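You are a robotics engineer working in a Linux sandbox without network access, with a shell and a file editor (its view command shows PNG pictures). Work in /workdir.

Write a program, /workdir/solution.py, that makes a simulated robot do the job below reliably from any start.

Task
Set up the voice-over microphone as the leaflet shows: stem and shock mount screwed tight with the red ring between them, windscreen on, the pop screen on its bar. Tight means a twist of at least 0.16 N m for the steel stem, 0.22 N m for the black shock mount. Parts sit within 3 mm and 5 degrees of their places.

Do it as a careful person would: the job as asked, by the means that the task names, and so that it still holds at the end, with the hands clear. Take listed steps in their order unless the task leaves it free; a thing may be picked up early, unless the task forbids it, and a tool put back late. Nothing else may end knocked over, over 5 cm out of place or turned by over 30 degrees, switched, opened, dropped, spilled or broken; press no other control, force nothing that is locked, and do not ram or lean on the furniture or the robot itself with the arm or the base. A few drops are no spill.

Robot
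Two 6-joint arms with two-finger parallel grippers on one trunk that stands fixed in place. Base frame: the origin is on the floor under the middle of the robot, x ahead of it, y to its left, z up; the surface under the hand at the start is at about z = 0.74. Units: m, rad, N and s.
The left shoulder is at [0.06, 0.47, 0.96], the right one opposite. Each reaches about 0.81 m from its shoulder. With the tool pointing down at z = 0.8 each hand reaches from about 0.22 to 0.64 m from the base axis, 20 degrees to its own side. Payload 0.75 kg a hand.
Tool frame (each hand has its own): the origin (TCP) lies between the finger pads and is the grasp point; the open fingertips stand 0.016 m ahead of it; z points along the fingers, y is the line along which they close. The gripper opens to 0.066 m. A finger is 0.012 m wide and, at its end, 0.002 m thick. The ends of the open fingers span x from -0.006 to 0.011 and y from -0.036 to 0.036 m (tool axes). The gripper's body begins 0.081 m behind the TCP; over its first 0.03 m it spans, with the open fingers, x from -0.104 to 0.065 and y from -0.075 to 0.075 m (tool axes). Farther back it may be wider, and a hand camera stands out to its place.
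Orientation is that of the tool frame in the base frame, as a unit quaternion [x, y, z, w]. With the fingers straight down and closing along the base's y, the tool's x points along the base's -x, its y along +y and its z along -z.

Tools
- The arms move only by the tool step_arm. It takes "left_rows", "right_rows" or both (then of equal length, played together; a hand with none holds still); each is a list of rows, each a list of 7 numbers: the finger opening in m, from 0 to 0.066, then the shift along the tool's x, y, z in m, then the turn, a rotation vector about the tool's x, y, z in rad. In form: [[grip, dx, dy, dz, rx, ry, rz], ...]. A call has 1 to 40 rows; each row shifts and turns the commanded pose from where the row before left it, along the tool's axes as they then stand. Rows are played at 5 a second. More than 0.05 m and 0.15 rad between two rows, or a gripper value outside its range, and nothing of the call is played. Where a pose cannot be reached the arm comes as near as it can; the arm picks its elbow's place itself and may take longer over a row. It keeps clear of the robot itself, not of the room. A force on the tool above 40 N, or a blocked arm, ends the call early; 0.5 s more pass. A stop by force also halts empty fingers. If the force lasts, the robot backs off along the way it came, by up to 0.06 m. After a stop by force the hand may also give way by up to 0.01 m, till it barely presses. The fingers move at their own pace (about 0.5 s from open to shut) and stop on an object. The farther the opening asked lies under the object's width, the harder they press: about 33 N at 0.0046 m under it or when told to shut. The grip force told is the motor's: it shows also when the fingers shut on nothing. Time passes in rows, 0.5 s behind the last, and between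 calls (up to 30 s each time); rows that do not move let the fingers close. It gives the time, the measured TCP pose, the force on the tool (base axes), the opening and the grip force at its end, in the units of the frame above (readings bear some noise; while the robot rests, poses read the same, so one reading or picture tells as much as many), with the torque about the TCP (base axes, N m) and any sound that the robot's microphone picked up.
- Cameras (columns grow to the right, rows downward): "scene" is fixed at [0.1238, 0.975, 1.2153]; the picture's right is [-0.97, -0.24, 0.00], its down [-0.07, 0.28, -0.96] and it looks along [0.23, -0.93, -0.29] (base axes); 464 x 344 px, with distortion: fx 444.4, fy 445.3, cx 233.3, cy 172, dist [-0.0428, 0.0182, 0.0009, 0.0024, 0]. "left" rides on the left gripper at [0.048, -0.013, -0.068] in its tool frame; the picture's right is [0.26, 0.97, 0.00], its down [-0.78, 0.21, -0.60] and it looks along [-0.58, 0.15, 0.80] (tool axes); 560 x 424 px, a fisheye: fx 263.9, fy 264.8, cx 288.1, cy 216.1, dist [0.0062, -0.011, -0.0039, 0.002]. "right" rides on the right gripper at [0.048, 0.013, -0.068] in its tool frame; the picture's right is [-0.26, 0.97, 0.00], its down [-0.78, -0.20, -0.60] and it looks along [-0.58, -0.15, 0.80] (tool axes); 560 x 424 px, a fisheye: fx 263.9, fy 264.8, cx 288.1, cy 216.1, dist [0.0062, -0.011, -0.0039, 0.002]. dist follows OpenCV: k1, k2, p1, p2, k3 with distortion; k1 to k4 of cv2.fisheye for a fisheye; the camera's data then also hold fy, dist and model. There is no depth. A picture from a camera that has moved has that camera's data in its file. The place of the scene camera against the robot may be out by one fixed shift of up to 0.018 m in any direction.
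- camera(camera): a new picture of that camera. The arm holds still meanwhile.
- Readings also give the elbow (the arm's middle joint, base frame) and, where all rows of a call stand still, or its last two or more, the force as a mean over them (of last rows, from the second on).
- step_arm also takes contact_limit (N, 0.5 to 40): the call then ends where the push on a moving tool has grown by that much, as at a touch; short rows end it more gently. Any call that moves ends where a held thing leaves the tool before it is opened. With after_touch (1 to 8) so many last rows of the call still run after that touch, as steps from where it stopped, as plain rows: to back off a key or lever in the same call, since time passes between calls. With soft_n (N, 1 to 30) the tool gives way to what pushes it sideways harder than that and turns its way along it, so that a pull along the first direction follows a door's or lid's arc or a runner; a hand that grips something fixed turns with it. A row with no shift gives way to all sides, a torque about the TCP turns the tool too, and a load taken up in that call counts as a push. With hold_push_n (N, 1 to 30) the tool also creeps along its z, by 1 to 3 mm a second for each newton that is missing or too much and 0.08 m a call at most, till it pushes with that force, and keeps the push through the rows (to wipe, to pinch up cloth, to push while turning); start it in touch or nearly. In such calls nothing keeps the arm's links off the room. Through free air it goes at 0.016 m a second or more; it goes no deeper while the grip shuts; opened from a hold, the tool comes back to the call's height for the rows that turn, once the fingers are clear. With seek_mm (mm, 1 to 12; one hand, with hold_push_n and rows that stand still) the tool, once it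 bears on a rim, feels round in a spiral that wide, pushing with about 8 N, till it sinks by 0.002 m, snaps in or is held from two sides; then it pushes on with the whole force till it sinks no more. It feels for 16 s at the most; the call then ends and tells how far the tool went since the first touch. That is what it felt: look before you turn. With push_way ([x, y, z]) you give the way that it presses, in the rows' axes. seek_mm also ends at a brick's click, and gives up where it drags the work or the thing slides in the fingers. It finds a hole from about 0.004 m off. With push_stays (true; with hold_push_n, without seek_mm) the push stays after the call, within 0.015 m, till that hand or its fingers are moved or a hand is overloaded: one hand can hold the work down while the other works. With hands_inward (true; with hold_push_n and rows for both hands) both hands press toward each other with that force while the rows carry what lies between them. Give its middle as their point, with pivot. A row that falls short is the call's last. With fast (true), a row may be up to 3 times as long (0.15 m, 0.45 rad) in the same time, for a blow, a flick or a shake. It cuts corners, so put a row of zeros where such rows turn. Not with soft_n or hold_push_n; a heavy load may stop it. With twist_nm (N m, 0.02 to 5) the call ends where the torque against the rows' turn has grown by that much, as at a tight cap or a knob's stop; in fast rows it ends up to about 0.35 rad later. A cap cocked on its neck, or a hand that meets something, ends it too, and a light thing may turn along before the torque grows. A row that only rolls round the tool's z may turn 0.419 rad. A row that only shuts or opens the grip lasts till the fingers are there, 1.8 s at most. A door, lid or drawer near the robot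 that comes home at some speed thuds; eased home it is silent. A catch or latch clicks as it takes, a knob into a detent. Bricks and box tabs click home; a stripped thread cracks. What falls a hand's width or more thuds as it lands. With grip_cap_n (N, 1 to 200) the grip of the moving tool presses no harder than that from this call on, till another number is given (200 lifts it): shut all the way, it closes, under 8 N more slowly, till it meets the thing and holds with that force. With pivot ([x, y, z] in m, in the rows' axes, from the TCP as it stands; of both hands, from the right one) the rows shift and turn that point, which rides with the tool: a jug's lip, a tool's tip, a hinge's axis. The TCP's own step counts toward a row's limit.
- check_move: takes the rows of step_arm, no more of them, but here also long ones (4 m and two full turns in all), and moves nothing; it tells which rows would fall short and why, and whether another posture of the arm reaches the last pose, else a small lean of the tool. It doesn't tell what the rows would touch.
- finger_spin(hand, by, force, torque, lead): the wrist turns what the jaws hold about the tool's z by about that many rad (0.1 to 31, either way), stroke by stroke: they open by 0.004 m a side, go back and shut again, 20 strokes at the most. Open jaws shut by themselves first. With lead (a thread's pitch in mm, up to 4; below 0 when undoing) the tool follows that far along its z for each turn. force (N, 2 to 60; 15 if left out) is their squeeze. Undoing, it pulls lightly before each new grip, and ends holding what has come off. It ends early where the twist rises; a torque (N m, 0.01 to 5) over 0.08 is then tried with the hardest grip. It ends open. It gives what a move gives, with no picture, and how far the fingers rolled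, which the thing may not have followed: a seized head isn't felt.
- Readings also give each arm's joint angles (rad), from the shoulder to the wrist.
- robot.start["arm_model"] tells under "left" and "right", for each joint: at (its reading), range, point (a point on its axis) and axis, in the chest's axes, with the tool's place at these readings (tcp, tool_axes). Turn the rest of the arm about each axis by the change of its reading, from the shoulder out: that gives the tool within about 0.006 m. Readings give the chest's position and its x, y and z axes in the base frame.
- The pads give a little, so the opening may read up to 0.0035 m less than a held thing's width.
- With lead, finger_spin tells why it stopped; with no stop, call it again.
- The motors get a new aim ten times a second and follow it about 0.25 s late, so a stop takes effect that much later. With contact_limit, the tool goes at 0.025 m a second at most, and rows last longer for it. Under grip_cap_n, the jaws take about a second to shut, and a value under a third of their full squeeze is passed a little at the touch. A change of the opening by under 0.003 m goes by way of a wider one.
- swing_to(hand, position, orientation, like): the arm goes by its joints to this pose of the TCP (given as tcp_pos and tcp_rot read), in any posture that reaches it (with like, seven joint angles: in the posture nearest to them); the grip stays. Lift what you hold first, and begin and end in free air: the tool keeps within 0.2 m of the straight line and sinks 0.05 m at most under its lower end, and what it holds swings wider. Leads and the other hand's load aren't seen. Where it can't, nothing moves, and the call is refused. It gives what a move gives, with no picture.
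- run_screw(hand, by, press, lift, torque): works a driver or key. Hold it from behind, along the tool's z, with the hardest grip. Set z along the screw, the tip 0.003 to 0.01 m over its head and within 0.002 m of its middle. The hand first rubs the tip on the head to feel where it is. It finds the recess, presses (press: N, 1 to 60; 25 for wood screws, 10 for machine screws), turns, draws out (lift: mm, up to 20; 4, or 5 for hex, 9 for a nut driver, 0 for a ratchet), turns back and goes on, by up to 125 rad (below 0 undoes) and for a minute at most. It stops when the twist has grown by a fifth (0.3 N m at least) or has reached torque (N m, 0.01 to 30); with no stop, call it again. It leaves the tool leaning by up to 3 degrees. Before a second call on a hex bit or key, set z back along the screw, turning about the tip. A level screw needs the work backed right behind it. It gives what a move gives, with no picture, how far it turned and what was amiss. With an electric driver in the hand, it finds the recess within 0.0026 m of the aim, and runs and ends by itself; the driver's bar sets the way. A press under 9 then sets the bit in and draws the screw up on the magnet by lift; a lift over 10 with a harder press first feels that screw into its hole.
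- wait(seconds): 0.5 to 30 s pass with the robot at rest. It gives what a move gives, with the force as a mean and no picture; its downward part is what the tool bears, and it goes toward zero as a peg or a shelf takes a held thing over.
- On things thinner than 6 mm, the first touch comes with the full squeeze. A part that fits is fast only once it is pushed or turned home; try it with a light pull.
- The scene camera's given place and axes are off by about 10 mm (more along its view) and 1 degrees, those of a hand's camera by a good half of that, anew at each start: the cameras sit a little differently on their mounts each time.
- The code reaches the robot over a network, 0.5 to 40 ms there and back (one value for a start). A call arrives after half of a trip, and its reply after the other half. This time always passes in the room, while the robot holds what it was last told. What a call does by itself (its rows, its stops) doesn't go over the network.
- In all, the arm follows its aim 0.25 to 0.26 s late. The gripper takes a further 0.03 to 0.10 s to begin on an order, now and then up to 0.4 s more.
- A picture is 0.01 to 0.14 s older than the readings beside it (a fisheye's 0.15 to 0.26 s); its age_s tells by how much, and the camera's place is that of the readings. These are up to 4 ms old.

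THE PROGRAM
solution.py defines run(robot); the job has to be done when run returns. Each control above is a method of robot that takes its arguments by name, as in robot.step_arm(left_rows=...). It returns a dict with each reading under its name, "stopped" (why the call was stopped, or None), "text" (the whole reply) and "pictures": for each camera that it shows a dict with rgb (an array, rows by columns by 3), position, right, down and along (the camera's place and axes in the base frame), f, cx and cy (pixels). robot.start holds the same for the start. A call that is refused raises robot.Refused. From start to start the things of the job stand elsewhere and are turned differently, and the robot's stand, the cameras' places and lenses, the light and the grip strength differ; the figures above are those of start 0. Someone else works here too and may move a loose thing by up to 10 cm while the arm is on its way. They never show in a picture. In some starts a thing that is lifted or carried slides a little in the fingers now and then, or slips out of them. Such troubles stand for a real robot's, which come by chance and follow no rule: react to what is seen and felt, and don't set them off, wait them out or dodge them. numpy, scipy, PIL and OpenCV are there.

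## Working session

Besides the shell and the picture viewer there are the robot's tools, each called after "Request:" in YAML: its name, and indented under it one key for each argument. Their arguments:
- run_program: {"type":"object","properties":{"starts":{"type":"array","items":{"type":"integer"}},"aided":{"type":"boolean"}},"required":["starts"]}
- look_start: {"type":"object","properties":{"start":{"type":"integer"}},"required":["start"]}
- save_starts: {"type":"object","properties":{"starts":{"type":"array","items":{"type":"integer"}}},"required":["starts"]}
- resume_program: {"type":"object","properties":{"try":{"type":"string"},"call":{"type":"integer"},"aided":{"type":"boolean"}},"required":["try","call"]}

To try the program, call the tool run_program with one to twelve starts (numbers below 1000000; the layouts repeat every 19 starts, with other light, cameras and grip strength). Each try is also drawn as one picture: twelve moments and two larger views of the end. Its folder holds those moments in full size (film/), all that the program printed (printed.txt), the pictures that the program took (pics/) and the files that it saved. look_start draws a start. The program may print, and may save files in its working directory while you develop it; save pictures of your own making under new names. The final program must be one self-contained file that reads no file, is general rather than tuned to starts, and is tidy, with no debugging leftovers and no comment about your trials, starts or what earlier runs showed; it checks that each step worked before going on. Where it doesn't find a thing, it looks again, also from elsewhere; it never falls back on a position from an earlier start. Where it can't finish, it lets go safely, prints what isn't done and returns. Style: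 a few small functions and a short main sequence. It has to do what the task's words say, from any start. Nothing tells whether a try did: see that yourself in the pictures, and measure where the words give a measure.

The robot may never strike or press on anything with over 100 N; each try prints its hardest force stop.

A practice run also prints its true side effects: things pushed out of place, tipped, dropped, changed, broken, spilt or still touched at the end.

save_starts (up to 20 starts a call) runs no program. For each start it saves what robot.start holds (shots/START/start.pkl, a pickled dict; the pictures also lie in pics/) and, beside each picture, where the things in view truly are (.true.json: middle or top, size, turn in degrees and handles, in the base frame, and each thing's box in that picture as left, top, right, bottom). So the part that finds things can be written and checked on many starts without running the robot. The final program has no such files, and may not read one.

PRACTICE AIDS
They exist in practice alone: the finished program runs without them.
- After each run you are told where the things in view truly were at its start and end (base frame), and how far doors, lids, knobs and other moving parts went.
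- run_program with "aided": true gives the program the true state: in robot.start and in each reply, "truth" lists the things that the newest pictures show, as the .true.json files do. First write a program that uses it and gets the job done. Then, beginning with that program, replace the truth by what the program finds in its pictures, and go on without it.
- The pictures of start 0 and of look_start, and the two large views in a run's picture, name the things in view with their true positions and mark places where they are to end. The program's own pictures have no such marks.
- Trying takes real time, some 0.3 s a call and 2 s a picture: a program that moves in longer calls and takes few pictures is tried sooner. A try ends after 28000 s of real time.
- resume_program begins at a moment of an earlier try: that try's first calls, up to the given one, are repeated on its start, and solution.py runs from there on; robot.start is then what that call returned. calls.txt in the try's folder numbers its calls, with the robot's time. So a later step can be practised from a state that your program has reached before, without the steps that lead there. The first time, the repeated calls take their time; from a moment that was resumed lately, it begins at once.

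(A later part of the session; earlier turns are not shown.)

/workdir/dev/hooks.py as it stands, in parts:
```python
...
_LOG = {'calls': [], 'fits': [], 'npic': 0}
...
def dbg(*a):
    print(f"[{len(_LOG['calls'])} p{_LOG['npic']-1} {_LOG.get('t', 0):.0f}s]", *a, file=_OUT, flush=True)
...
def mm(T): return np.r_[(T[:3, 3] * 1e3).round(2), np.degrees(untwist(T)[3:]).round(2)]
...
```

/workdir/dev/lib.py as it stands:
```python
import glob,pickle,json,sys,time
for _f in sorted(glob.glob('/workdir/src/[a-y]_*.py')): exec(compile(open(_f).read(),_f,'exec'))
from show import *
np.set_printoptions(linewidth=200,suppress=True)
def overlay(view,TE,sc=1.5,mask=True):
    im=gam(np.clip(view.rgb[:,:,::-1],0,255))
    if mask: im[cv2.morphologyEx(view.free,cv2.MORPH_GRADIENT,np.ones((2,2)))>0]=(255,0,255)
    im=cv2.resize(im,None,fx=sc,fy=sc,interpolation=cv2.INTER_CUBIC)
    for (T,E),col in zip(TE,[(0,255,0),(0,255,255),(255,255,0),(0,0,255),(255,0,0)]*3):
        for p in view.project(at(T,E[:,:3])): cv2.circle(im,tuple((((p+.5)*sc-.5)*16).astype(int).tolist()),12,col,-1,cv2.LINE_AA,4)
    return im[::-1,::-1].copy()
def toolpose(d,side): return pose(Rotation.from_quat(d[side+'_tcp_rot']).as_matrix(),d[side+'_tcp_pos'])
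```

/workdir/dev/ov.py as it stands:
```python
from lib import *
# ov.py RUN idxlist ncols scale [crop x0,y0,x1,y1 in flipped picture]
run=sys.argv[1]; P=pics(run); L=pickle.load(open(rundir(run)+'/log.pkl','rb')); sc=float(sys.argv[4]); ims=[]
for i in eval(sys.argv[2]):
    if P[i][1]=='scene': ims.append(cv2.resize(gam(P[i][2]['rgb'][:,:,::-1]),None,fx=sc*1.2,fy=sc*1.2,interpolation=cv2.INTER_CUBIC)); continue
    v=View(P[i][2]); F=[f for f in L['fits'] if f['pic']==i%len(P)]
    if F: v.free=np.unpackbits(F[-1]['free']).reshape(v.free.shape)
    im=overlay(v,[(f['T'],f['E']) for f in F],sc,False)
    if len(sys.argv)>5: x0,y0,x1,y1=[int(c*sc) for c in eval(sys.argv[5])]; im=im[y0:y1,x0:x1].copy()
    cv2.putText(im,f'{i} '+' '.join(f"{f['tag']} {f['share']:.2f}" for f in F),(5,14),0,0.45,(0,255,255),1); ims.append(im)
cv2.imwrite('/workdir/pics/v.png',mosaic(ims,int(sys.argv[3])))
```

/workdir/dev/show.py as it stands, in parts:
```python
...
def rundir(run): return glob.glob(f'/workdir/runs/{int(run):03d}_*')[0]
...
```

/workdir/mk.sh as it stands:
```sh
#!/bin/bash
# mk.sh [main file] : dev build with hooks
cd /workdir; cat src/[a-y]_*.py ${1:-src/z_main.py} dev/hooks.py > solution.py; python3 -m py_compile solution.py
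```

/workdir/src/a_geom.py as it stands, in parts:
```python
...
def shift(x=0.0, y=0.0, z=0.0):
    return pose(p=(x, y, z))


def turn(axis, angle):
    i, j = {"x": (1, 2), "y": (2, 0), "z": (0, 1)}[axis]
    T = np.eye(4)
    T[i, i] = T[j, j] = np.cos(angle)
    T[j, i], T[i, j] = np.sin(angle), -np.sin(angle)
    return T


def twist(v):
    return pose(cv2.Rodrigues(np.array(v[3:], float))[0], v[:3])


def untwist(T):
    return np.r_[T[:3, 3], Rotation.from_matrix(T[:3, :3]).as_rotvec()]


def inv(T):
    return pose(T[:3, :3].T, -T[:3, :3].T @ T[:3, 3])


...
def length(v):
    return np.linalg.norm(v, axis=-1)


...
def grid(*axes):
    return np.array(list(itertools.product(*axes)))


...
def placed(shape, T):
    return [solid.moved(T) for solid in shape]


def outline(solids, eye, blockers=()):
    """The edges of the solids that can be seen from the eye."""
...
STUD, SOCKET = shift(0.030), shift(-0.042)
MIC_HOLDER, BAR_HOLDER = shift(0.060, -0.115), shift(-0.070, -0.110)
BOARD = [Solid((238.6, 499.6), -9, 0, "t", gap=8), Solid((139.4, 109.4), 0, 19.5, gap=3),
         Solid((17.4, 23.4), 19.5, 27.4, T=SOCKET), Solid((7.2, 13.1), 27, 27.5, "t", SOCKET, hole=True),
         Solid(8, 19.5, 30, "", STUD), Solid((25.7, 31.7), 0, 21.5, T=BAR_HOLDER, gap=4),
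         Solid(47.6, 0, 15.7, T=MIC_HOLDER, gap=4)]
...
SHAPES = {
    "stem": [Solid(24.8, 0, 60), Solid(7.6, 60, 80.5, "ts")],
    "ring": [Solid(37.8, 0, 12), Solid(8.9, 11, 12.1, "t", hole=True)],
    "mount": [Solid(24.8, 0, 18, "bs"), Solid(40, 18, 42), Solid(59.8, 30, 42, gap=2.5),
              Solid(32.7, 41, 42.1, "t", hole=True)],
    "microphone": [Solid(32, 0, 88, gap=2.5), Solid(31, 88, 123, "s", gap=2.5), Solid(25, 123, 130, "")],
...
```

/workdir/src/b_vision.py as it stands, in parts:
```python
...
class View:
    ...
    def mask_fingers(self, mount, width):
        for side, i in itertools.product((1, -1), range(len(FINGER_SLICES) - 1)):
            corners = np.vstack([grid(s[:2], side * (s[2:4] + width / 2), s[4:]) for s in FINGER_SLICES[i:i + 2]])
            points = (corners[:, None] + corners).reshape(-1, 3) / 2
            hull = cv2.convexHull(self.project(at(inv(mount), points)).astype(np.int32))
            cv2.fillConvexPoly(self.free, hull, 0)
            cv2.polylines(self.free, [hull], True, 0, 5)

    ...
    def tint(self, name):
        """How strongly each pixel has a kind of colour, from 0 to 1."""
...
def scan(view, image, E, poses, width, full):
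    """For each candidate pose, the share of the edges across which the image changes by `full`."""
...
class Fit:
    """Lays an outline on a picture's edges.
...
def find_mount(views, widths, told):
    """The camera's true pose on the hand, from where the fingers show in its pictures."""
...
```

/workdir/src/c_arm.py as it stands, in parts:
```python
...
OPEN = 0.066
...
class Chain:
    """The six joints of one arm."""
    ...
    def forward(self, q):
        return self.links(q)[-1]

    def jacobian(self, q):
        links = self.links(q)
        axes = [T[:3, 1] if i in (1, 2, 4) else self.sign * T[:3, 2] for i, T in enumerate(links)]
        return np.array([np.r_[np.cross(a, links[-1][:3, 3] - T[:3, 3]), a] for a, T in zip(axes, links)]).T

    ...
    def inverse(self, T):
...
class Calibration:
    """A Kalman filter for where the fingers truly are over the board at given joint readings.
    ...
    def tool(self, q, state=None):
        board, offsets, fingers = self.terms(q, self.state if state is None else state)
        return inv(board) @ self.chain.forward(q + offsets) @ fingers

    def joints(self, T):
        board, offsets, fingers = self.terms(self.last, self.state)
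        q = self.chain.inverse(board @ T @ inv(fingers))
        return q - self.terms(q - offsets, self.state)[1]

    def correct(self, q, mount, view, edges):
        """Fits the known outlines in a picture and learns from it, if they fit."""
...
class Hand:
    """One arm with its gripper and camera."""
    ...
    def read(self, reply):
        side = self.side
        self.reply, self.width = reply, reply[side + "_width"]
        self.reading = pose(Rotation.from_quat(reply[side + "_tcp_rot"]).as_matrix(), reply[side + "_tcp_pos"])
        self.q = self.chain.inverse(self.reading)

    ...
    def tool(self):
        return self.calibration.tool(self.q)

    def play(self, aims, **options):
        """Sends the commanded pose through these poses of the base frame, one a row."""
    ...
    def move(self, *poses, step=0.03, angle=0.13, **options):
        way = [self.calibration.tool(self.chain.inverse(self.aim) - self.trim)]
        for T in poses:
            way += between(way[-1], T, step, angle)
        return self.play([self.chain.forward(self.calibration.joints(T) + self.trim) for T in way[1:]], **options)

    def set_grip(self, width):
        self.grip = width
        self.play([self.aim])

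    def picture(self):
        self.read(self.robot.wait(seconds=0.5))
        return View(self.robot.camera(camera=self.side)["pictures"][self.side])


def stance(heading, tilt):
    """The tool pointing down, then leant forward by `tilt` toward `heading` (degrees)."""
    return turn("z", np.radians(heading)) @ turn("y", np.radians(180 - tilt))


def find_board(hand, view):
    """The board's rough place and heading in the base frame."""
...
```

```bash
cd /workdir/dev
cat > common.py <<'EOF'
TINT = {"stem": "wood", "ring": "red", "mount": "dark", "windscreen": "blue", "pop screen": "dark", 'bar': 'any', 'microphone': 'any'}
HOME = {"stem": shift(-.07, .11), "ring": shift(-.07, .19), "mount": shift(.045, .15), "microphone": MIC_HOLDER, "windscreen": shift(.05, -.195), "bar": BAR_HOLDER, "pop screen": shift(-.06, -.185)}
PARTS = dict(HOME); HELD = {}; FIRM = {'microphone'}
def solids(names): return [s for n in names for s in placed(SHAPES[n], PARTS[n])]
def look(H):
    v = H.picture(); v.mask_fingers(H.mount, H.width)
    for n, G in HELD.items(): PARTS[n] = H.tool @ G
    H.calibration.correct(H.q, H.mount, v, lambda eye: outline(BOARD + solids(FIRM), eye, solids(set(PARTS) - FIRM)))
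    for n, G in HELD.items(): PARTS[n] = H.tool @ G
    v.camera = H.tool @ H.mount
    return v
def refit(v, name, sig):
    P = PARTS[name]
    f = Fit(v, lambda eye: outline(SHAPES[name], eye, placed(solids(set(PARTS) - {name}) + BOARD[1:], inv(P))), inv(v.camera) @ P, np.diag(sig)[:, np.array(sig) > 0])
    PARTS[name] = P @ f.change; dbg(name, mm(PARTS[name])); return f
def search(v, name):
    P = PARTS[name]
    g = grid(np.arange(-.05, .05, .002), np.arange(-.05, .05, .002))
    E = outline(SHAPES[name], (inv(P) @ v.camera)[:3, 3])
    sc = scan(v, v.tint(TINT[name]), E, np.array([inv(v.camera) @ P @ shift(*a) for a in g]), 2.5, 0.4)
    PARTS[name] = P @ shift(*g[sc.argmax()]); refit(v, name, [.002, .002, 0, 0, 0, 0])
def settle(H, T, tol=0.001, n=8):
    for i in range(n):
        e = (H.tool - T)[:3, 3]; dbg('settle', (e * 1e3).round(1), np.degrees(length(untwist(inv(T) @ H.tool)[3:])).round(1), (H.trim * 1e3).round())
        if length(e) < tol: break
        q = H.calibration.joints(T); H.trim = H.trim + 0.8 * (q - H.q)
        H.play([H.chain.forward(q + H.trim)])
def truth(H, name):
    t = [t for t in H.reply.get('truth', []) if t['name'].endswith(name)]
    return [(t['centre'], t['yaw'], t['tilt'], t['foot_top_z']) for t in t]
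def st(H, tag, name):
    r = H.reply; dbg(tag, ((H.tool @ HELD.get(name, np.eye(4)))[:3, 3] * 1e3).round(1), 'F', r[H.side + '_force'], r[H.side + '_wrist_torque'], 'w', H.width, r[H.side + '_grasp_force'], truth(H, name))
def wake(H, p, az):
    H.move(shift(*p) @ stance(az, -5))
    v1 = H.picture(); H.set_grip(0.045); v2 = H.picture(); w2 = H.width; H.set_grip(OPEN)
    H.mount = find_mount([v1, v2], [OPEN, w2], H.mount)
    v1.mask_fingers(H.mount, OPEN)
    b = find_board(H, v1); dbg(b)
    H.calibration = Calibration(H.chain, *b)
def pick(H, name, z, az, tilt, pad=(0.003, 0, 0.004)):
    G = lambda: PARTS[name] @ shift(z=z) @ stance(az, tilt) @ inv(shift(*pad))
    H.move(shift(z=.05) @ G()); refit(look(H), name, [.002, .002, 0, 0, 0, 0]); settle(H, shift(z=.05) @ G(), n=1)
    H.move(G(), step=.008); settle(H, G(), n=5); refit(look(H), name, [.001, .001, 0, 0, 0, 0])
    H.set_grip(0); refit(look(H), name, [.001, .001, 0, 0, 0, 0]); HELD[name] = inv(H.tool) @ PARTS[name]; st(H, 'shut', name); dbg(mm(HELD[name]))
    H.move(shift(z=.05) @ G(), step=.015)
def inhand(H, name):
    refit(look(H), name, [.001] * 3 + [.02, .02, 0]); HELD[name] = inv(H.tool) @ PARTS[name]; dbg('held', mm(HELD[name]))
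def over(H, name, S, az):
    T = inv(HELD[name]); a = np.arctan2(-T[0, 1], T[1, 1])
    return S @ turn('z', np.radians(az) - a) @ T
EOF
cat common.py - > t2.py <<'EOF'
def run(robot):
    L = Hand(robot, 'left'); R = Hand(robot, 'right')
    R.move(shift(0.3, -0.4, 0.3) @ stance(30, 0))
    wake(L, (0.40, 0.12, 0.27), -25)
    v = look(L)
    for n in ('ring', 'mount', 'stem'): search(v, n)
    n = 'stem'
    pick(L, n, 0.045, -50, 20)
    L.move(over(L, n, STUD @ shift(z=.05), -53)); inhand(L, n)
    L.move(over(L, n, STUD @ shift(z=.036), -53), step=.005); settle(L, over(L, n, STUD @ shift(z=.036), -53), n=2); inhand(L, n)
    settle(L, over(L, n, STUD @ shift(z=.032), -53), .0005, 10); st(L, 'over', n)
    down = lambda: (L.aim[:3, :3].T @ [0, 0, -1]).tolist()
    L.play([L.aim] * 8, hold_push_n=4, push_way=down()); st(L, 'push', n); inhand(L, n)
    L.play([L.aim] * 8, hold_push_n=6, push_way=down(), seek_mm=3); st(L, 'seek', n); inhand(L, n)
    L.play([L.aim] * 2); st(L, 'still', n)
    for k in range(5):
        piv = (inv(L.tool) @ STUD @ shift(z=.06))[:3, 3].tolist(); ax = L.tool[2, :3]
        for sgn, w in ((-1, 0.0), (1, 0.04)):
            L.set_grip(w)
            for i in range(2 if (k or sgn > 0) else 1):
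                L.read(robot.step_arm(left_rows=[[w, 0, 0, 0, *(ax * sgn * 0.1).tolist()]] * 8, pivot=piv)); st(L, f'turn {sgn}', n)
    look(L)
EOF
../mk.sh dev/t2.py
```

```text
(no output)
```

Request:
run_program:
  starts: [1]
  aided: true

```text
start 1: the program ran to its end; ended at 107 s after 79 calls; force stops 0; side effects: none; picture: runs/007_start1/film.png
truly, at the start (base frame, m): red damper ring middle [0.282, 0.179, 0.755], turned 94.0 degrees; silver microphone middle [0.425, -0.095, 0.814], turned -90.0 degrees; blue windscreen middle [0.415, -0.175, 0.778], turned -90.0 degrees; flat steel bar middle [0.295, -0.09, 0.824], turned -90.0 degrees; round pop screen middle [0.305, -0.165, 0.806], turned -90.0 degrees; steel stem middle [0.295, 0.13, 0.789], turned -90.0 degrees; black shock mount middle [0.41, 0.17, 0.77], turned -90.0 degrees; microphone leaflet middle [0.605, -0.043, 0.873], turned -89.0 degrees; microphone foot middle [0.365, 0.02, 0.764], turned -90.0 degrees; microphone parts board middle [0.365, 0.02, 0.755], turned -90.0 degrees
truly, at the end (base frame, m): red damper ring middle [0.282, 0.179, 0.755], turned 94.0 degrees; silver microphone middle [0.425, -0.095, 0.814], turned -90.0 degrees; blue windscreen middle [0.415, -0.175, 0.778], turned -90.0 degrees; flat steel bar middle [0.295, -0.09, 0.824], turned -90.0 degrees; round pop screen middle [0.305, -0.165, 0.806], turned -90.0 degrees; steel stem middle [0.395, 0.02, 0.813], turned -146.0 degrees; black shock mount middle [0.41, 0.17, 0.77], turned -90.0 degrees; microphone foot middle [0.365, 0.02, 0.764], turned -90.0 degrees; microphone parts board middle [0.365, 0.02, 0.755], turned -90.0 degrees; microphone leaflet middle [0.605, -0.043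, 0.873], turned -89.0 degrees
```

```bash
cd /workdir; grep -v "fit correct\|find_mount" runs/007*/dbg.txt | tr -s ' '
```

```text
[8 p1 8s] [0.356 0.004 0. ]
[10 p2 10s] fit refit:ring share 1.00 n 75 |u| 0.7 d [-0.7 1.3 0. 0. 0. 0. ]
[10 p2 10s] ring [-82.67 159.27 0. 0. 0. 0. ]
[10 p2 10s] fit refit:mount share 0.93 n 229 |u| 0.3 d [0.6 0. 0. 0. 0. 0. ]
[10 p2 10s] mount [ 45.64 150.03 0. 0. 0. 0. ]
[10 p2 10s] fit refit:stem share 0.71 n 115 |u| 0.5 d [0.3 1. 0. 0. 0. 0. ]
[10 p2 10s] stem [-79.66 113.01 0. 0. 0. 0. ]
[13 p3 14s] fit refit:stem share 0.40 n 146 |u| 2.8 d [ 5.6 -0.6 0. 0. 0. 0. ]
[13 p3 14s] stem [-74.1 112.39 0. 0. 0. 0. ]
[13 p3 14s] settle [-8.3 -0.9 -6.2] 0.6 [0. 0. 0. 0. 0. 0.]
[15 p3 17s] settle [ 8.1 -3.1 10.7] 0.9 [-19. -7. -10. 20. 8. -32.]
[16 p3 17s] settle [3.2 0.7 1.5] 0.6 [-6. 7. 6. -5. -9. 1.]
[17 p3 18s] settle [ 0.7 0.1 -0.7] 0.4 [ 3. 9. 7. -24. -5. 23.]
[19 p4 19s] fit refit:stem share 0.77 n 144 |u| 4.1 d [ 3.7 -1.6 0. 0. 0. 0. ]
[19 p4 19s] stem [-70.38 110.78 0. 0. 0. 0. ]
[22 p5 21s] fit refit:stem share 0.71 n 101 |u| 1.2 d [ 0.1 -1.2 0. 0. 0. 0. ]
[22 p5 21s] stem [-70.26 109.54 0. 0. 0. 0. ]
[22 p5 21s] shut [-70.3 109.5 -0. ] F [-2.6, 3.5, 4.0] [-0.28, -0.03, 0.02] w 0.0243 23.8 [([0.294, 0.129, 0.79], -90.0, 1, [0.749, 0.83])]
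[22 p5 21s] [ 13.17 -0.22 46.02 -68.37 -146.03 11.57]
[26 p6 25s] fit refit:stem share 0.63 n 104 |u| 2.1 d [ 1.1 -1.4 0.3 -2.4 19.2 0. ]
[26 p6 25s] stem [25.14 2.94 41.6 1.09 1.2 -2.63]
[26 p6 25s] held [ 11.38 -0.34 46.34 -68.2 -145.14 10.69]
[27 p6 27s] settle [-0.8 1. -2. ] 0.9 [ 3. 9. 7. -24. -5. 23.]
[28 p6 27s] settle [-0.7 1.1 -4.2] 0.7 [ 2. 4. 12. -19. -18. 19.]
[31 p7 29s] fit refit:stem share 0.54 n 104 |u| 0.7 d [ 0.1 -0.2 -0.1 -5.8 10.5 0. ]
[31 p7 29s] stem [29.01 1.13 31.35 0.17 0.5 -3.02]
[31 p7 29s] held [ 11.18 -0.4 46.53 -68.21 -144.75 9.89]
[31 p7 29s] settle [-0.6 1. -0.6] 0.5 [ -1. -1. 10. -7. -17. 4.]
[32 p7 30s] settle [-0.7 0.4 -1.7] 0.3 [ 1. -2. 12. -16. -23. 13.]
[33 p7 31s] settle [-0.8 0.3 -1.8] 0.2 [ 2. -2. 7. -21. -17. 19.]
[34 p7 32s] settle [-0.7 0.5 -1.1] 0.3 [ 1. -2. 2. -18. -11. 12.]
[35 p7 32s] settle [-1.2 0.1 -1.2] 0.4 [ -1. -2. -2. -12. -8. 3.]
[36 p7 33s] settle [-0.3 0.3 -0.4] 0.3 [ -3. -3. -4. -11. -7. 5.]
[37 p7 34s] settle [ 0.4 -1.2 1.3] 0.3 [ -3. -3. -3. -11. -10. 8.]
[38 p7 34s] settle [ 1.2 -1.3 1.4] 0.2 [ -4. -4. 1. -9. -12. 9.]
[39 p7 35s] settle [ 1.4 -1.7 1. ] 0.5 [ -4. -5. 7. -9. -15. 9.]
[40 p7 36s] settle [ 1.6 -1.3 0.8] 0.7 [ -3. -6. 10. -11. -9. 12.]
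[41 p7 37s] over [31.1 -0.7 32.7] F [0.0, -1.4, 0.5] [-0.35, -0.12, 0.05] w 0.0243 24.3 [([0.393, 0.021, 0.82], -96.0, 6, [0.778, 0.862])]
[42 p7 39s] push [32.3 -2.1 32.6] F [0.4, -0.9, 4.7] [-0.02, 0.07, 0.03] w 0.0243 23.7 [([0.394, 0.02, 0.82], -97.0, 4, [0.778, 0.861])]
[44 p8 40s] fit refit:stem share 0.83 n 101 |u| 3.3 d [ -0.3 0.9 -1.8 -11.2 -50.7 0. ]
[44 p8 40s] stem [31.75 -1.28 30.65 -1.17 -3.38 -2.95]
[44 p8 40s] held [ 12.7 -0.08 47.94 -69.04 -147.49 10.96]
[45 p8 54s] << step_arm the left tool went since the first touch: [-0.0005, 0.0022, -0.0074] | stopped in row 8 (left hand): it sank and bears again, or is held from two sides; the commanded pose is now the measured one
[45 p8 54s] seek [31.3 0.6 23.3] F [-1.0, 0.9, 0.7] [-0.18, -0.14, -0.08] w 0.0244 24.0 [([0.395, 0.021, 0.814], -97.0, 0, [0.773, 0.854])]
[47 p9 55s] fit refit:stem share 0.84 n 103 |u| 2.9 d [-0.5 -0.6 0.8 21.9 49.5 0. ]
[47 p9 55s] stem [30.96 -0.09 24.22 -0.32 -0.69 -2.98]
[47 p9 55s] held [ 12.29 -0.82 47.19 -68.01 -144.57 10.7 ]
[48 p9 56s] still [31. -0.1 24.2] F [0.1, -0.1, -0.9] [-0.07, -0.04, -0.06] w 0.0244 23.7 [([0.395, 0.021, 0.814], -97.0, 0, [0.773, 0.854])]
[50 p9 59s] turn -1 [29.8 -0.7 24.3] F [-3.3, 2.8, -3.1] [-0.13, -0.11, 0.11] w 0.0244 24.2 [([0.395, 0.021, 0.814], -142.0, 0, [0.773, 0.854])]
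[52 p9 62s] turn 1 [30.5 2.7 14.2] F [7.8, -8.1, -4.4] [0.0, 0.03, 0.07] w 0.0405 0.1 [([0.395, 0.021, 0.814], -142.0, 0, [0.773, 0.854])]
[53 p9 64s] turn 1 [33.1 -0.9 29.5] F [-4.6, 8.9, 1.4] [-0.15, 0.03, 0.02] w 0.0405 0.1 [([0.395, 0.021, 0.814], -142.0, 0, [0.773, 0.854])]
[55 p9 67s] turn -1 [32.9 -2.6 28.9] F [3.6, -2.8, 6.7] [0.14, 0.26, 0.03] w 0.0242 23.5 [([0.395, 0.021, 0.814], 171.0, 0, [0.773, 0.854])]
[56 p9 69s] turn -1 [29.8 -3.8 28.9] F [-1.8, 0.8, 0.2] [-0.17, -0.05, 0.13] w 0.0246 23.2 [([0.395, 0.021, 0.813], 126.0, 0, [0.773, 0.854])]
[58 p9 73s] turn 1 [28. 2. 13.8] F [5.8, -8.9, -4.0] [0.14, 0.22, 0.04] w 0.0402 0.0 [([0.395, 0.021, 0.813], 126.0, 0, [0.773, 0.854])]
[59 p9 75s] turn 1 [32.9 -0.3 29.8] F [-5.9, 9.4, 1.7] [-0.17, -0.1, -0.09] w 0.0402 0.0 [([0.395, 0.021, 0.813], 126.0, 0, [0.773, 0.854])]
[61 p9 78s] turn -1 [32.7 -2.5 29.2] F [3.0, -2.0, 7.9] [0.15, 0.27, 0.02] w 0.0245 24.1 [([0.395, 0.021, 0.813], 80.0, 0, [0.773, 0.854])]
[62 p9 80s] turn -1 [29.8 -3.5 29.4] F [-4.2, 3.3, 1.2] [-0.18, -0.12, 0.11] w 0.0245 23.9 [([0.395, 0.021, 0.813], 35.0, 0, [0.773, 0.854])]
[64 p9 83s] turn 1 [29.4 0.7 14.3] F [6.4, -7.8, -5.2] [-0.07, 0.02, 0.0] w 0.0404 0.1 [([0.395, 0.021, 0.813], 35.0, 0, [0.773, 0.854])]
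[65 p9 85s] turn 1 [33.3 -0.6 29.5] F [-5.8, 9.8, 2.1] [-0.24, -0.01, -0.04] w 0.0404 0.1 [([0.395, 0.021, 0.813], 35.0, 0, [0.773, 0.854])]
[67 p9 88s] turn -1 [32.8 -2.9 29.2] F [3.4, -3.2, 7.7] [0.21, 0.23, -0.01] w 0.0244 23.6 [([0.395, 0.02, 0.813], -11.0, 0, [0.772, 0.853])]
[68 p9 91s] turn -1 [29.7 -4.2 29.2] F [-2.9, 2.6, 2.3] [-0.17, -0.06, 0.1] w 0.0244 23.7 [([0.395, 0.021, 0.813], -55.0, 0, [0.772, 0.853])]
[70 p9 94s] turn 1 [28.2 0.7 13.6] F [7.5, -10.3, -4.5] [0.13, 0.18, 0.09] w 0.0402 0.1 [([0.395, 0.021, 0.813], -55.0, 0, [0.772, 0.853])]
[71 p9 96s] turn 1 [33.1 0.2 30.2] F [-5.3, 8.7, 2.6] [-0.2, -0.02, -0.03] w 0.0402 0.0 [([0.395, 0.021, 0.813], -55.0, 0, [0.772, 0.853])]
[73 p9 99s] turn -1 [32.7 -2.5 29.4] F [1.6, -2.1, 7.9] [0.14, 0.28, 0.01] w 0.0245 24.1 [([0.395, 0.02, 0.813], -100.0, 0, [0.772, 0.853])]
[74 p9 101s] turn -1 [30.2 -3.7 29.6] F [-5.3, 4.4, 3.0] [-0.04, -0.05, 0.07] w 0.0245 23.6 [([0.395, 0.02, 0.813], -146.0, 0, [0.772, 0.853])]
[76 p9 104s] turn 1 [28.5 0.3 14.1] F [6.7, -9.2, -4.7] [0.19, 0.2, 0.03] w 0.0405 0.0 [([0.395, 0.02, 0.813], -146.0, 0, [0.772, 0.853])]
[77 p9 106s] turn 1 [33.9 0.6 29.8] F [-4.2, 9.9, 1.6] [-0.21, 0.02, -0.04] w 0.0405 0.0 [([0.395, 0.02, 0.813], -146.0, 0, [0.772, 0.853])]
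[79 p10 107s] cpu 3.101527588
```

```bash
cd /workdir/dev
python3 ov.py 7 "[2,3,4,5,6,7]" 3 2 "130,130,430,424"; python3 - <<'EOF'
import pickle
L=pickle.load(open('/workdir/runs/007_start1/log.pkl','rb'))
for i in range(19,41):
    n,kw,r=L['calls'][i]
    if n=='step_arm': print(i+1,[(t['centre'],t['yaw'],t['tilt'],t['foot_top_z']) for t in r['truth'] if 'stem' in t['name']],r['left_width'])
EOF
```

```text
20 [([0.294, 0.129, 0.79], -90.0, 1, [0.749, 0.83])] 0.0243
23 [([0.293, 0.132, 0.826], -92.0, 5, [0.785, 0.868])] 0.0243
24 [([0.388, 0.024, 0.829], -96.0, 6, [0.787, 0.871])] 0.0243
27 [([0.392, 0.023, 0.821], -96.0, 6, [0.779, 0.863])] 0.0243
28 [([0.392, 0.023, 0.819], -96.0, 7, [0.777, 0.861])] 0.0243
29 [([0.392, 0.023, 0.819], -96.0, 7, [0.776, 0.861])] 0.0243
32 [([0.392, 0.022, 0.818], -96.0, 6, [0.775, 0.86])] 0.0243
33 [([0.392, 0.022, 0.817], -96.0, 6, [0.775, 0.86])] 0.0243
34 [([0.392, 0.022, 0.818], -96.0, 6, [0.776, 0.86])] 0.0243
35 [([0.391, 0.022, 0.818], -97.0, 6, [0.776, 0.86])] 0.0243
36 [([0.392, 0.022, 0.819], -97.0, 6, [0.777, 0.861])] 0.0243
37 [([0.393, 0.021, 0.821], -96.0, 6, [0.778, 0.863])] 0.0243
38 [([0.394, 0.021, 0.821], -96.0, 6, [0.779, 0.863])] 0.0243
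39 [([0.394, 0.02, 0.82], -96.0, 6, [0.778, 0.863])] 0.0243
40 [([0.394, 0.02, 0.82], -96.0, 7, [0.778, 0.862])] 0.0243
41 [([0.393, 0.021, 0.82], -96.0, 6, [0.778, 0.862])] 0.0243
```

View /workdir/pics/v.png

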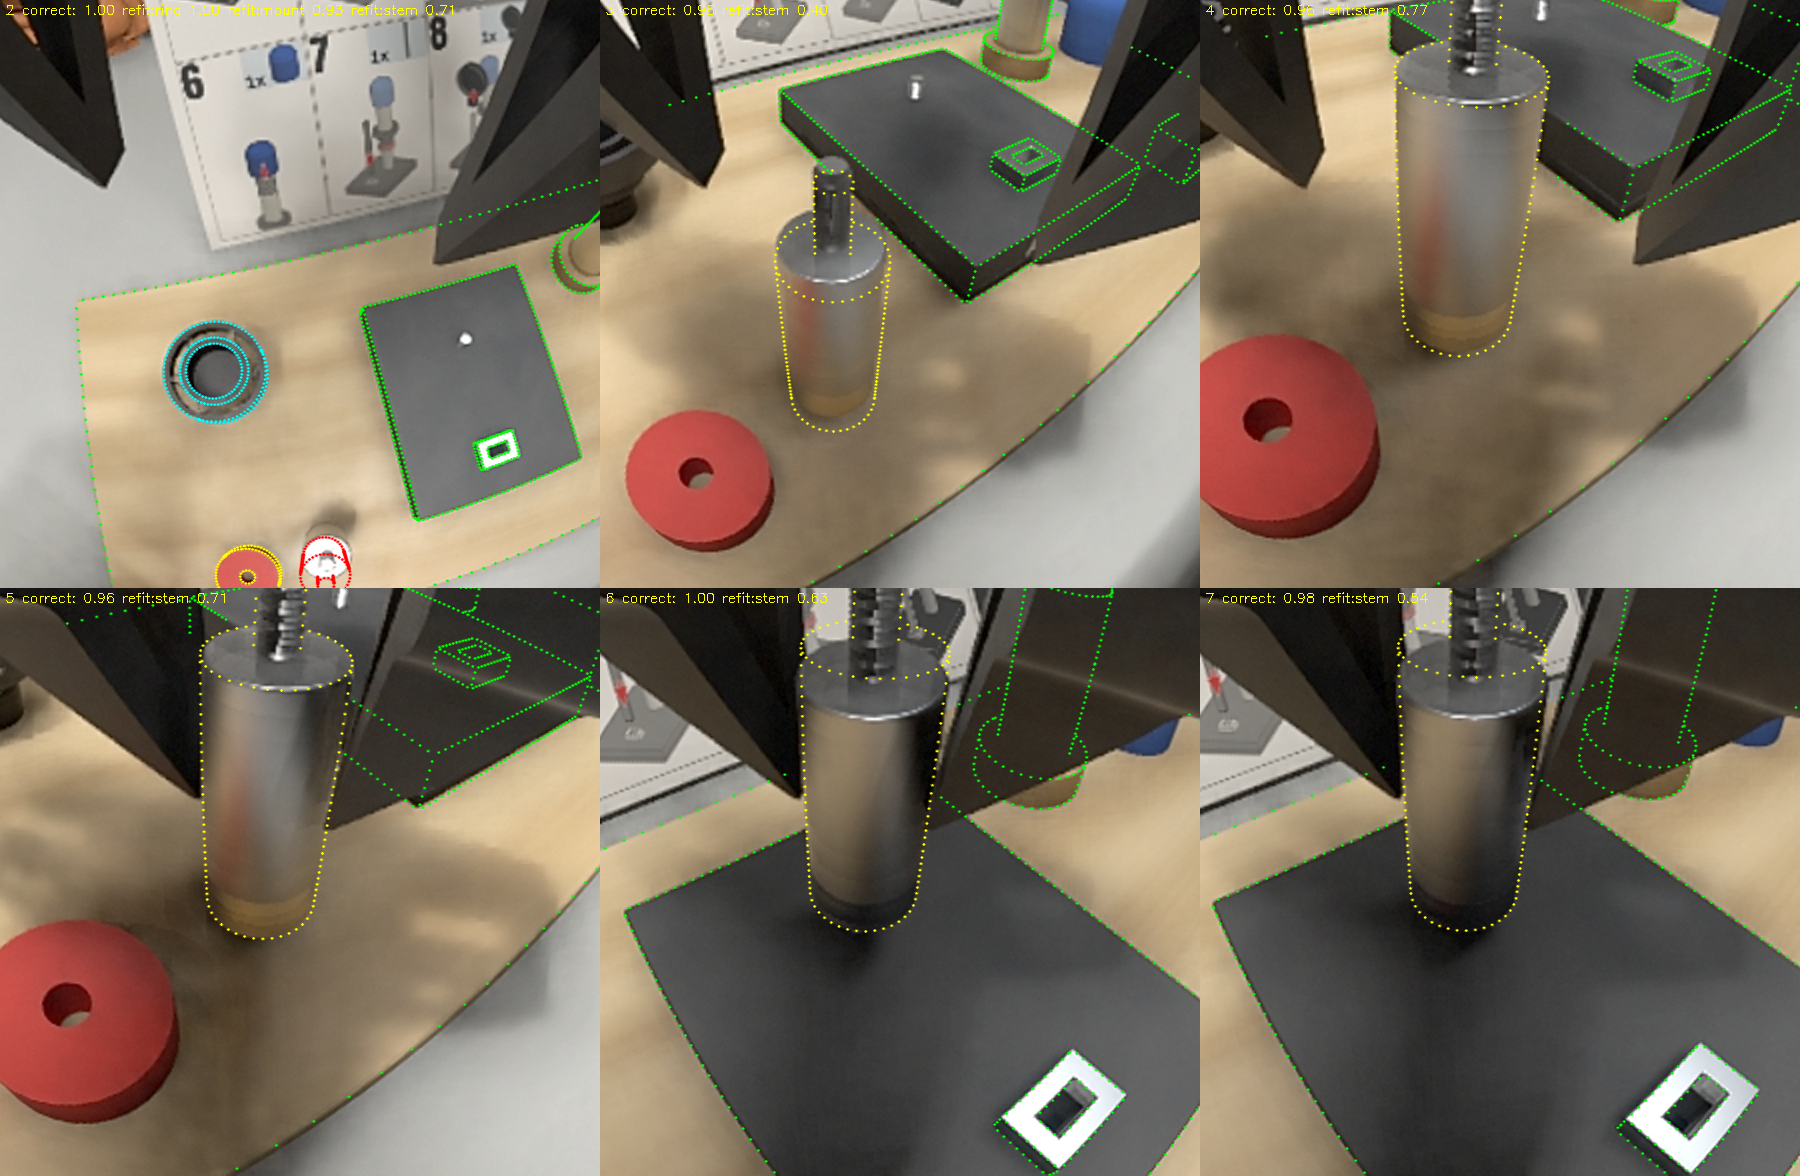

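```bash
cd /workdir/dev
cat common.py - > t3.py <<'EOF'
def run(robot):
    L = Hand(robot, 'left'); R = Hand(robot, 'right'); rng = np.random.default_rng(1); _LOG['lag'] = []
    for H, s in ((L, -1), (R, 1)):
        H.move(shift(0.36, -0.40 * s, 0.3) @ stance(30 * s, 10))
    for H, s in ((R, 1),):
        for r, tilt in ((0.40, 10), (0.55, 25), (0.68, 45)):
            T0 = shift(0.06 + r * .94, -0.47 - r * .34, 0.08) @ stance(5 * s, tilt)
            H.move(shift(z=.1) @ T0, T0)
            for i in range(24):
                T = shift(*rng.normal(size=3) * .012) @ T0 @ twist(np.r_[0, 0, 0, rng.normal(size=3) * .04]) if i < 12 else shift(z=.04 * (i % 2)) @ T0
                q0 = H.q; H.move(T, step=.008, angle=.03); q1 = H.q; r1 = H.reply
                H.play([H.aim]); _LOG['lag'].append((r, i, q0, q1, H.q, H.chain.inverse(H.aim), r1[H.side + '_force'] + r1[H.side + '_wrist_torque']))
EOF
../mk.sh dev/t3.py
```

```text
(no output)
```

Request:
run_program:
  starts: [1,4,10]
  aided: true

```text
start 1: the program ran to its end; ended at 175 s after 149 calls; force stops 0; side effects: none; picture: runs/008_start1/film.png
truly, at the start (base frame, m): red damper ring middle [0.282, 0.179, 0.755], turned 94.0 degrees; silver microphone middle [0.425, -0.095, 0.814], turned -90.0 degrees; blue windscreen middle [0.415, -0.175, 0.778], turned -90.0 degrees; flat steel bar middle [0.295, -0.09, 0.824], turned -90.0 degrees; round pop screen middle [0.305, -0.165, 0.806], turned -90.0 degrees; steel stem middle [0.295, 0.13, 0.789], turned -90.0 degrees; black shock mount middle [0.41, 0.17, 0.77], turned -90.0 degrees; microphone leaflet middle [0.605, -0.043, 0.873], turned -89.0 degrees; microphone foot middle [0.365, 0.02, 0.764], turned -90.0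 degrees; microphone parts board middle [0.365, 0.02, 0.755], turned -90.0 degrees
truly, at the end (base frame, m): red damper ring middle [0.282, 0.179, 0.755], turned 94.0 degrees; silver microphone middle [0.425, -0.095, 0.814], turned -90.0 degrees; blue windscreen middle [0.415, -0.175, 0.778], turned -90.0 degrees; flat steel bar middle [0.295, -0.09, 0.824], turned -90.0 degrees; round pop screen middle [0.305, -0.165, 0.806], turned -90.0 degrees; steel stem middle [0.295, 0.13, 0.789], turned -90.0 degrees; black shock mount middle [0.41, 0.17, 0.77], turned -90.0 degrees; black thumb nut middle [0.445, 0.535, 0.757], turned -90.0 degrees; silver sleeve middle [0.445, 0.595, 0.792], turned -90.0 degrees; black thumb nut middle [0.505, 0.535, 0.757], turned -90.0 degrees; silver sleeve middle [0.51, 0.595, 0.792], turned -90.0 degrees; silver sleeve middle [0.445, 0.65, 0.792], turned -90.0 degrees; black thumb nut middle [0.565, 0.535, 0.757], turned -90.0 degrees; silver sleeve middle [0.51, 0.65, 0.792], turned -90.0 degrees; white dust filter middle [0.625, 0.585, 0.802], turned -90.0 degrees; black thumb nut middle [0.625, 0.535, 0.757], turned -90.0 degrees

start 4: the program ran to its end; ended at 172 s after 149 calls; force stops 0; side effects: none; picture: runs/008_start4/film.png
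truly, at the start (base frame, m): red damper ring middle [0.445, 0.21, 0.755], turned -90.0 degrees; silver microphone middle [0.575, -0.095, 0.814], turned -90.0 degrees; blue windscreen middle [0.576, -0.168, 0.778], turned 74.0 degrees; flat steel bar middle [0.445, -0.09, 0.824], turned -90.0 degrees; round pop screen middle [0.455, -0.165, 0.806], turned -90.0 degrees; steel stem middle [0.445, 0.13, 0.789], turned -90.0 degrees; black shock mount middle [0.56, 0.17, 0.77], turned -90.0 degrees; microphone foot middle [0.515, 0.02, 0.764], turned -90.0 degrees; microphone parts board middle [0.515, 0.02, 0.755], turned -90.0 degrees
truly, at the end (base frame, m): red damper ring middle [0.445, 0.21, 0.755], turned -90.0 degrees; silver microphone middle [0.575, -0.095, 0.814], turned -90.0 degrees; flat steel bar middle [0.445, -0.09, 0.824], turned -90.0 degrees; round pop screen middle [0.455, -0.165, 0.806], turned -90.0 degrees; steel stem middle [0.445, 0.13, 0.789], turned -90.0 degrees; black shock mount middle [0.56, 0.17, 0.77], turned -90.0 degrees; silver sleeve middle [0.595, 0.595, 0.792], turned -90.0 degrees; silver sleeve middle [0.595, 0.65, 0.792], turned -90.0 degrees; black thumb nut middle [0.655, 0.535, 0.757], turned -90.0 degrees; silver sleeve middle [0.66, 0.595, 0.792], turned -90.0 degrees

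start 10: the program ran to its end; ended at 173 s after 149 calls; force stops 0; side effects: none; picture: runs/008_start10/film.png
truly, at the start (base frame, m): red damper ring middle [0.445, 0.11, 0.755], turned -90.0 degrees; silver microphone middle [0.575, -0.195, 0.814], turned -90.0 degrees; blue windscreen middle [0.565, -0.275, 0.778], turned -90.0 degrees; flat steel bar middle [0.445, -0.19, 0.824], turned -90.0 degrees; round pop screen middle [0.455, -0.265, 0.806], turned -90.0 degrees; steel stem middle [0.445, 0.03, 0.789], turned -90.0 degrees; black shock mount middle [0.56, 0.07, 0.77], turned -90.0 degrees; microphone foot middle [0.515, -0.08, 0.764], turned -90.0 degrees; microphone parts board middle [0.515, -0.08, 0.755], turned -90.0 degrees; microphone leaflet middle [0.762, -0.15, 0.873], turned -86.0 degrees
truly, at the end (base frame, m): red damper ring middle [0.445, 0.11, 0.755], turned -90.0 degrees; silver microphone middle [0.575, -0.195, 0.814], turned -90.0 degrees; blue windscreen middle [0.565, -0.275, 0.778], turned -90.0 degrees; flat steel bar middle [0.445, -0.19, 0.824], turned -90.0 degrees; round pop screen middle [0.455, -0.265, 0.806], turned -90.0 degrees; steel stem middle [0.445, 0.03, 0.789], turned -90.0 degrees; black shock mount middle [0.56, 0.07, 0.77], turned -90.0 degrees; silver sleeve middle [0.595, 0.495, 0.792], turned -90.0 degrees; black thumb nut middle [0.595, 0.435, 0.757], turned -90.0 degrees; silver sleeve middle [0.595, 0.55, 0.792], turned -90.0 degrees; silver sleeve middle [0.66, 0.495, 0.792], turned -90.0 degrees; black thumb nut middle [0.655, 0.435, 0.757], turned -90.0 degrees; silver sleeve middle [0.66, 0.55, 0.792], turned -90.0 degrees
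```

```bash
cd /workdir/dev; cat > lag.py <<'EOF'
from lib import *
ch=Chain(pickle.load(open('../shots/1/start.pkl','rb')),'right')
for run in (8,9,10):
    D=pickle.load(open(rundir(run)+'/log.pkl','rb'))['lag']
    for r in (.4,.55,.68):
        d=[x for x in D if x[0]==r]; dq=np.array([x[3]-x[2] for x in d])*1e3; e=np.array([x[5]-x[3] for x in d])*1e3; cr=np.array([x[4]-x[3] for x in d])*1e3
        f=lambda a: f'{a.mean():5.1f}±{a.std():3.1f}' if len(a) else '    -    '
        print(run,r,' | '.join(f(e[dq[:,j]>8,j])+' '+f(e[dq[:,j]<-8,j]) for j in range(6)),'creep',(cr*np.sign(dq)).mean(0)[:3].round(1))
        p=np.array([ch.forward(x[3])[:3,3]-ch.forward(x[5])[:3,3] for x in d[14::2]])*1e3; print('      down err',p.mean(0).round(1),p.std(0).round(2))
    tau=np.array([ch.jacobian(x[3]).T@x[6] for x in D]); e=np.array([x[5]-x[3] for x in D])
    print('  K',[ (np.polyfit(e[:,j],-tau[:,j],1).round(2).tolist(),np.corrcoef(e[:,j],-tau[:,j])[0,1].round(2).item()) for j in range(6)])
EOF
python3 lag.py
```

```text
8 0.4   0.4±1.2  -5.1±1.7 |   2.8±2.1 -23.3±1.6 |   6.4±2.9 -11.0±2.9 | -19.1±3.2 -25.3±5.8 |   2.2±3.0  -5.8±2.7 |  12.5±6.2   7.9±4.8 creep [0.3 0.5 0.6]
      down err [2.8 3.1 2.3] [0.71 0.32 0.45]
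8 0.55   0.1±1.4  -3.8±1.9 |   1.4±1.4 -30.6±2.4 |   2.4±3.2 -12.9±3.2 | -20.2±2.9 -24.2±3.9 |   1.8±3.7  -7.2±2.6 |  13.5±4.6   8.3±3.7 creep [0.1 0.4 1. ]
      down err [0.6 1.4 1.2] [0.21 0.14 0.28]
8 0.68   0.8±0.4  -4.5±0.6 |  -1.6±2.9 -35.8±2.4 |   0.3±4.4 -14.2±5.6 | -19.1±6.2 -24.7±5.5 |   4.9±4.7  -3.8±3.4 |  11.2±7.3   8.9±6.8 creep [-0.   0.3  0.3]
      down err [-0.   1.9 -0.8] [0.22 0.21 0.77]
  K [([43.24, 0.07], 0.19), ([100.98, 0.79], 0.82), ([180.43, 0.92], 0.84), ([-1.36, -0.01], -0.05), ([-84.64, 0.01], -0.4), ([-2.84, 0.03], -0.24)]Traceback (most recent call last):
  File "/workdir/dev/lag.py", line 4, in <module>
    D=pickle.load(open(rundir(run)+'/log.pkl','rb'))['lag']
                       ~~~~~~^^^^^
  File "/workdir/dev/show.py", line 2, in rundir
    def rundir(run): return glob.glob(f'/workdir/runs/{int(run):03d}_*')[0]
                            ~~~~~~~~~~~~~~~~~~~~~~~~~~~~~~~~~~~~~~~~~~~~^^^
IndexError: list index out of range
```

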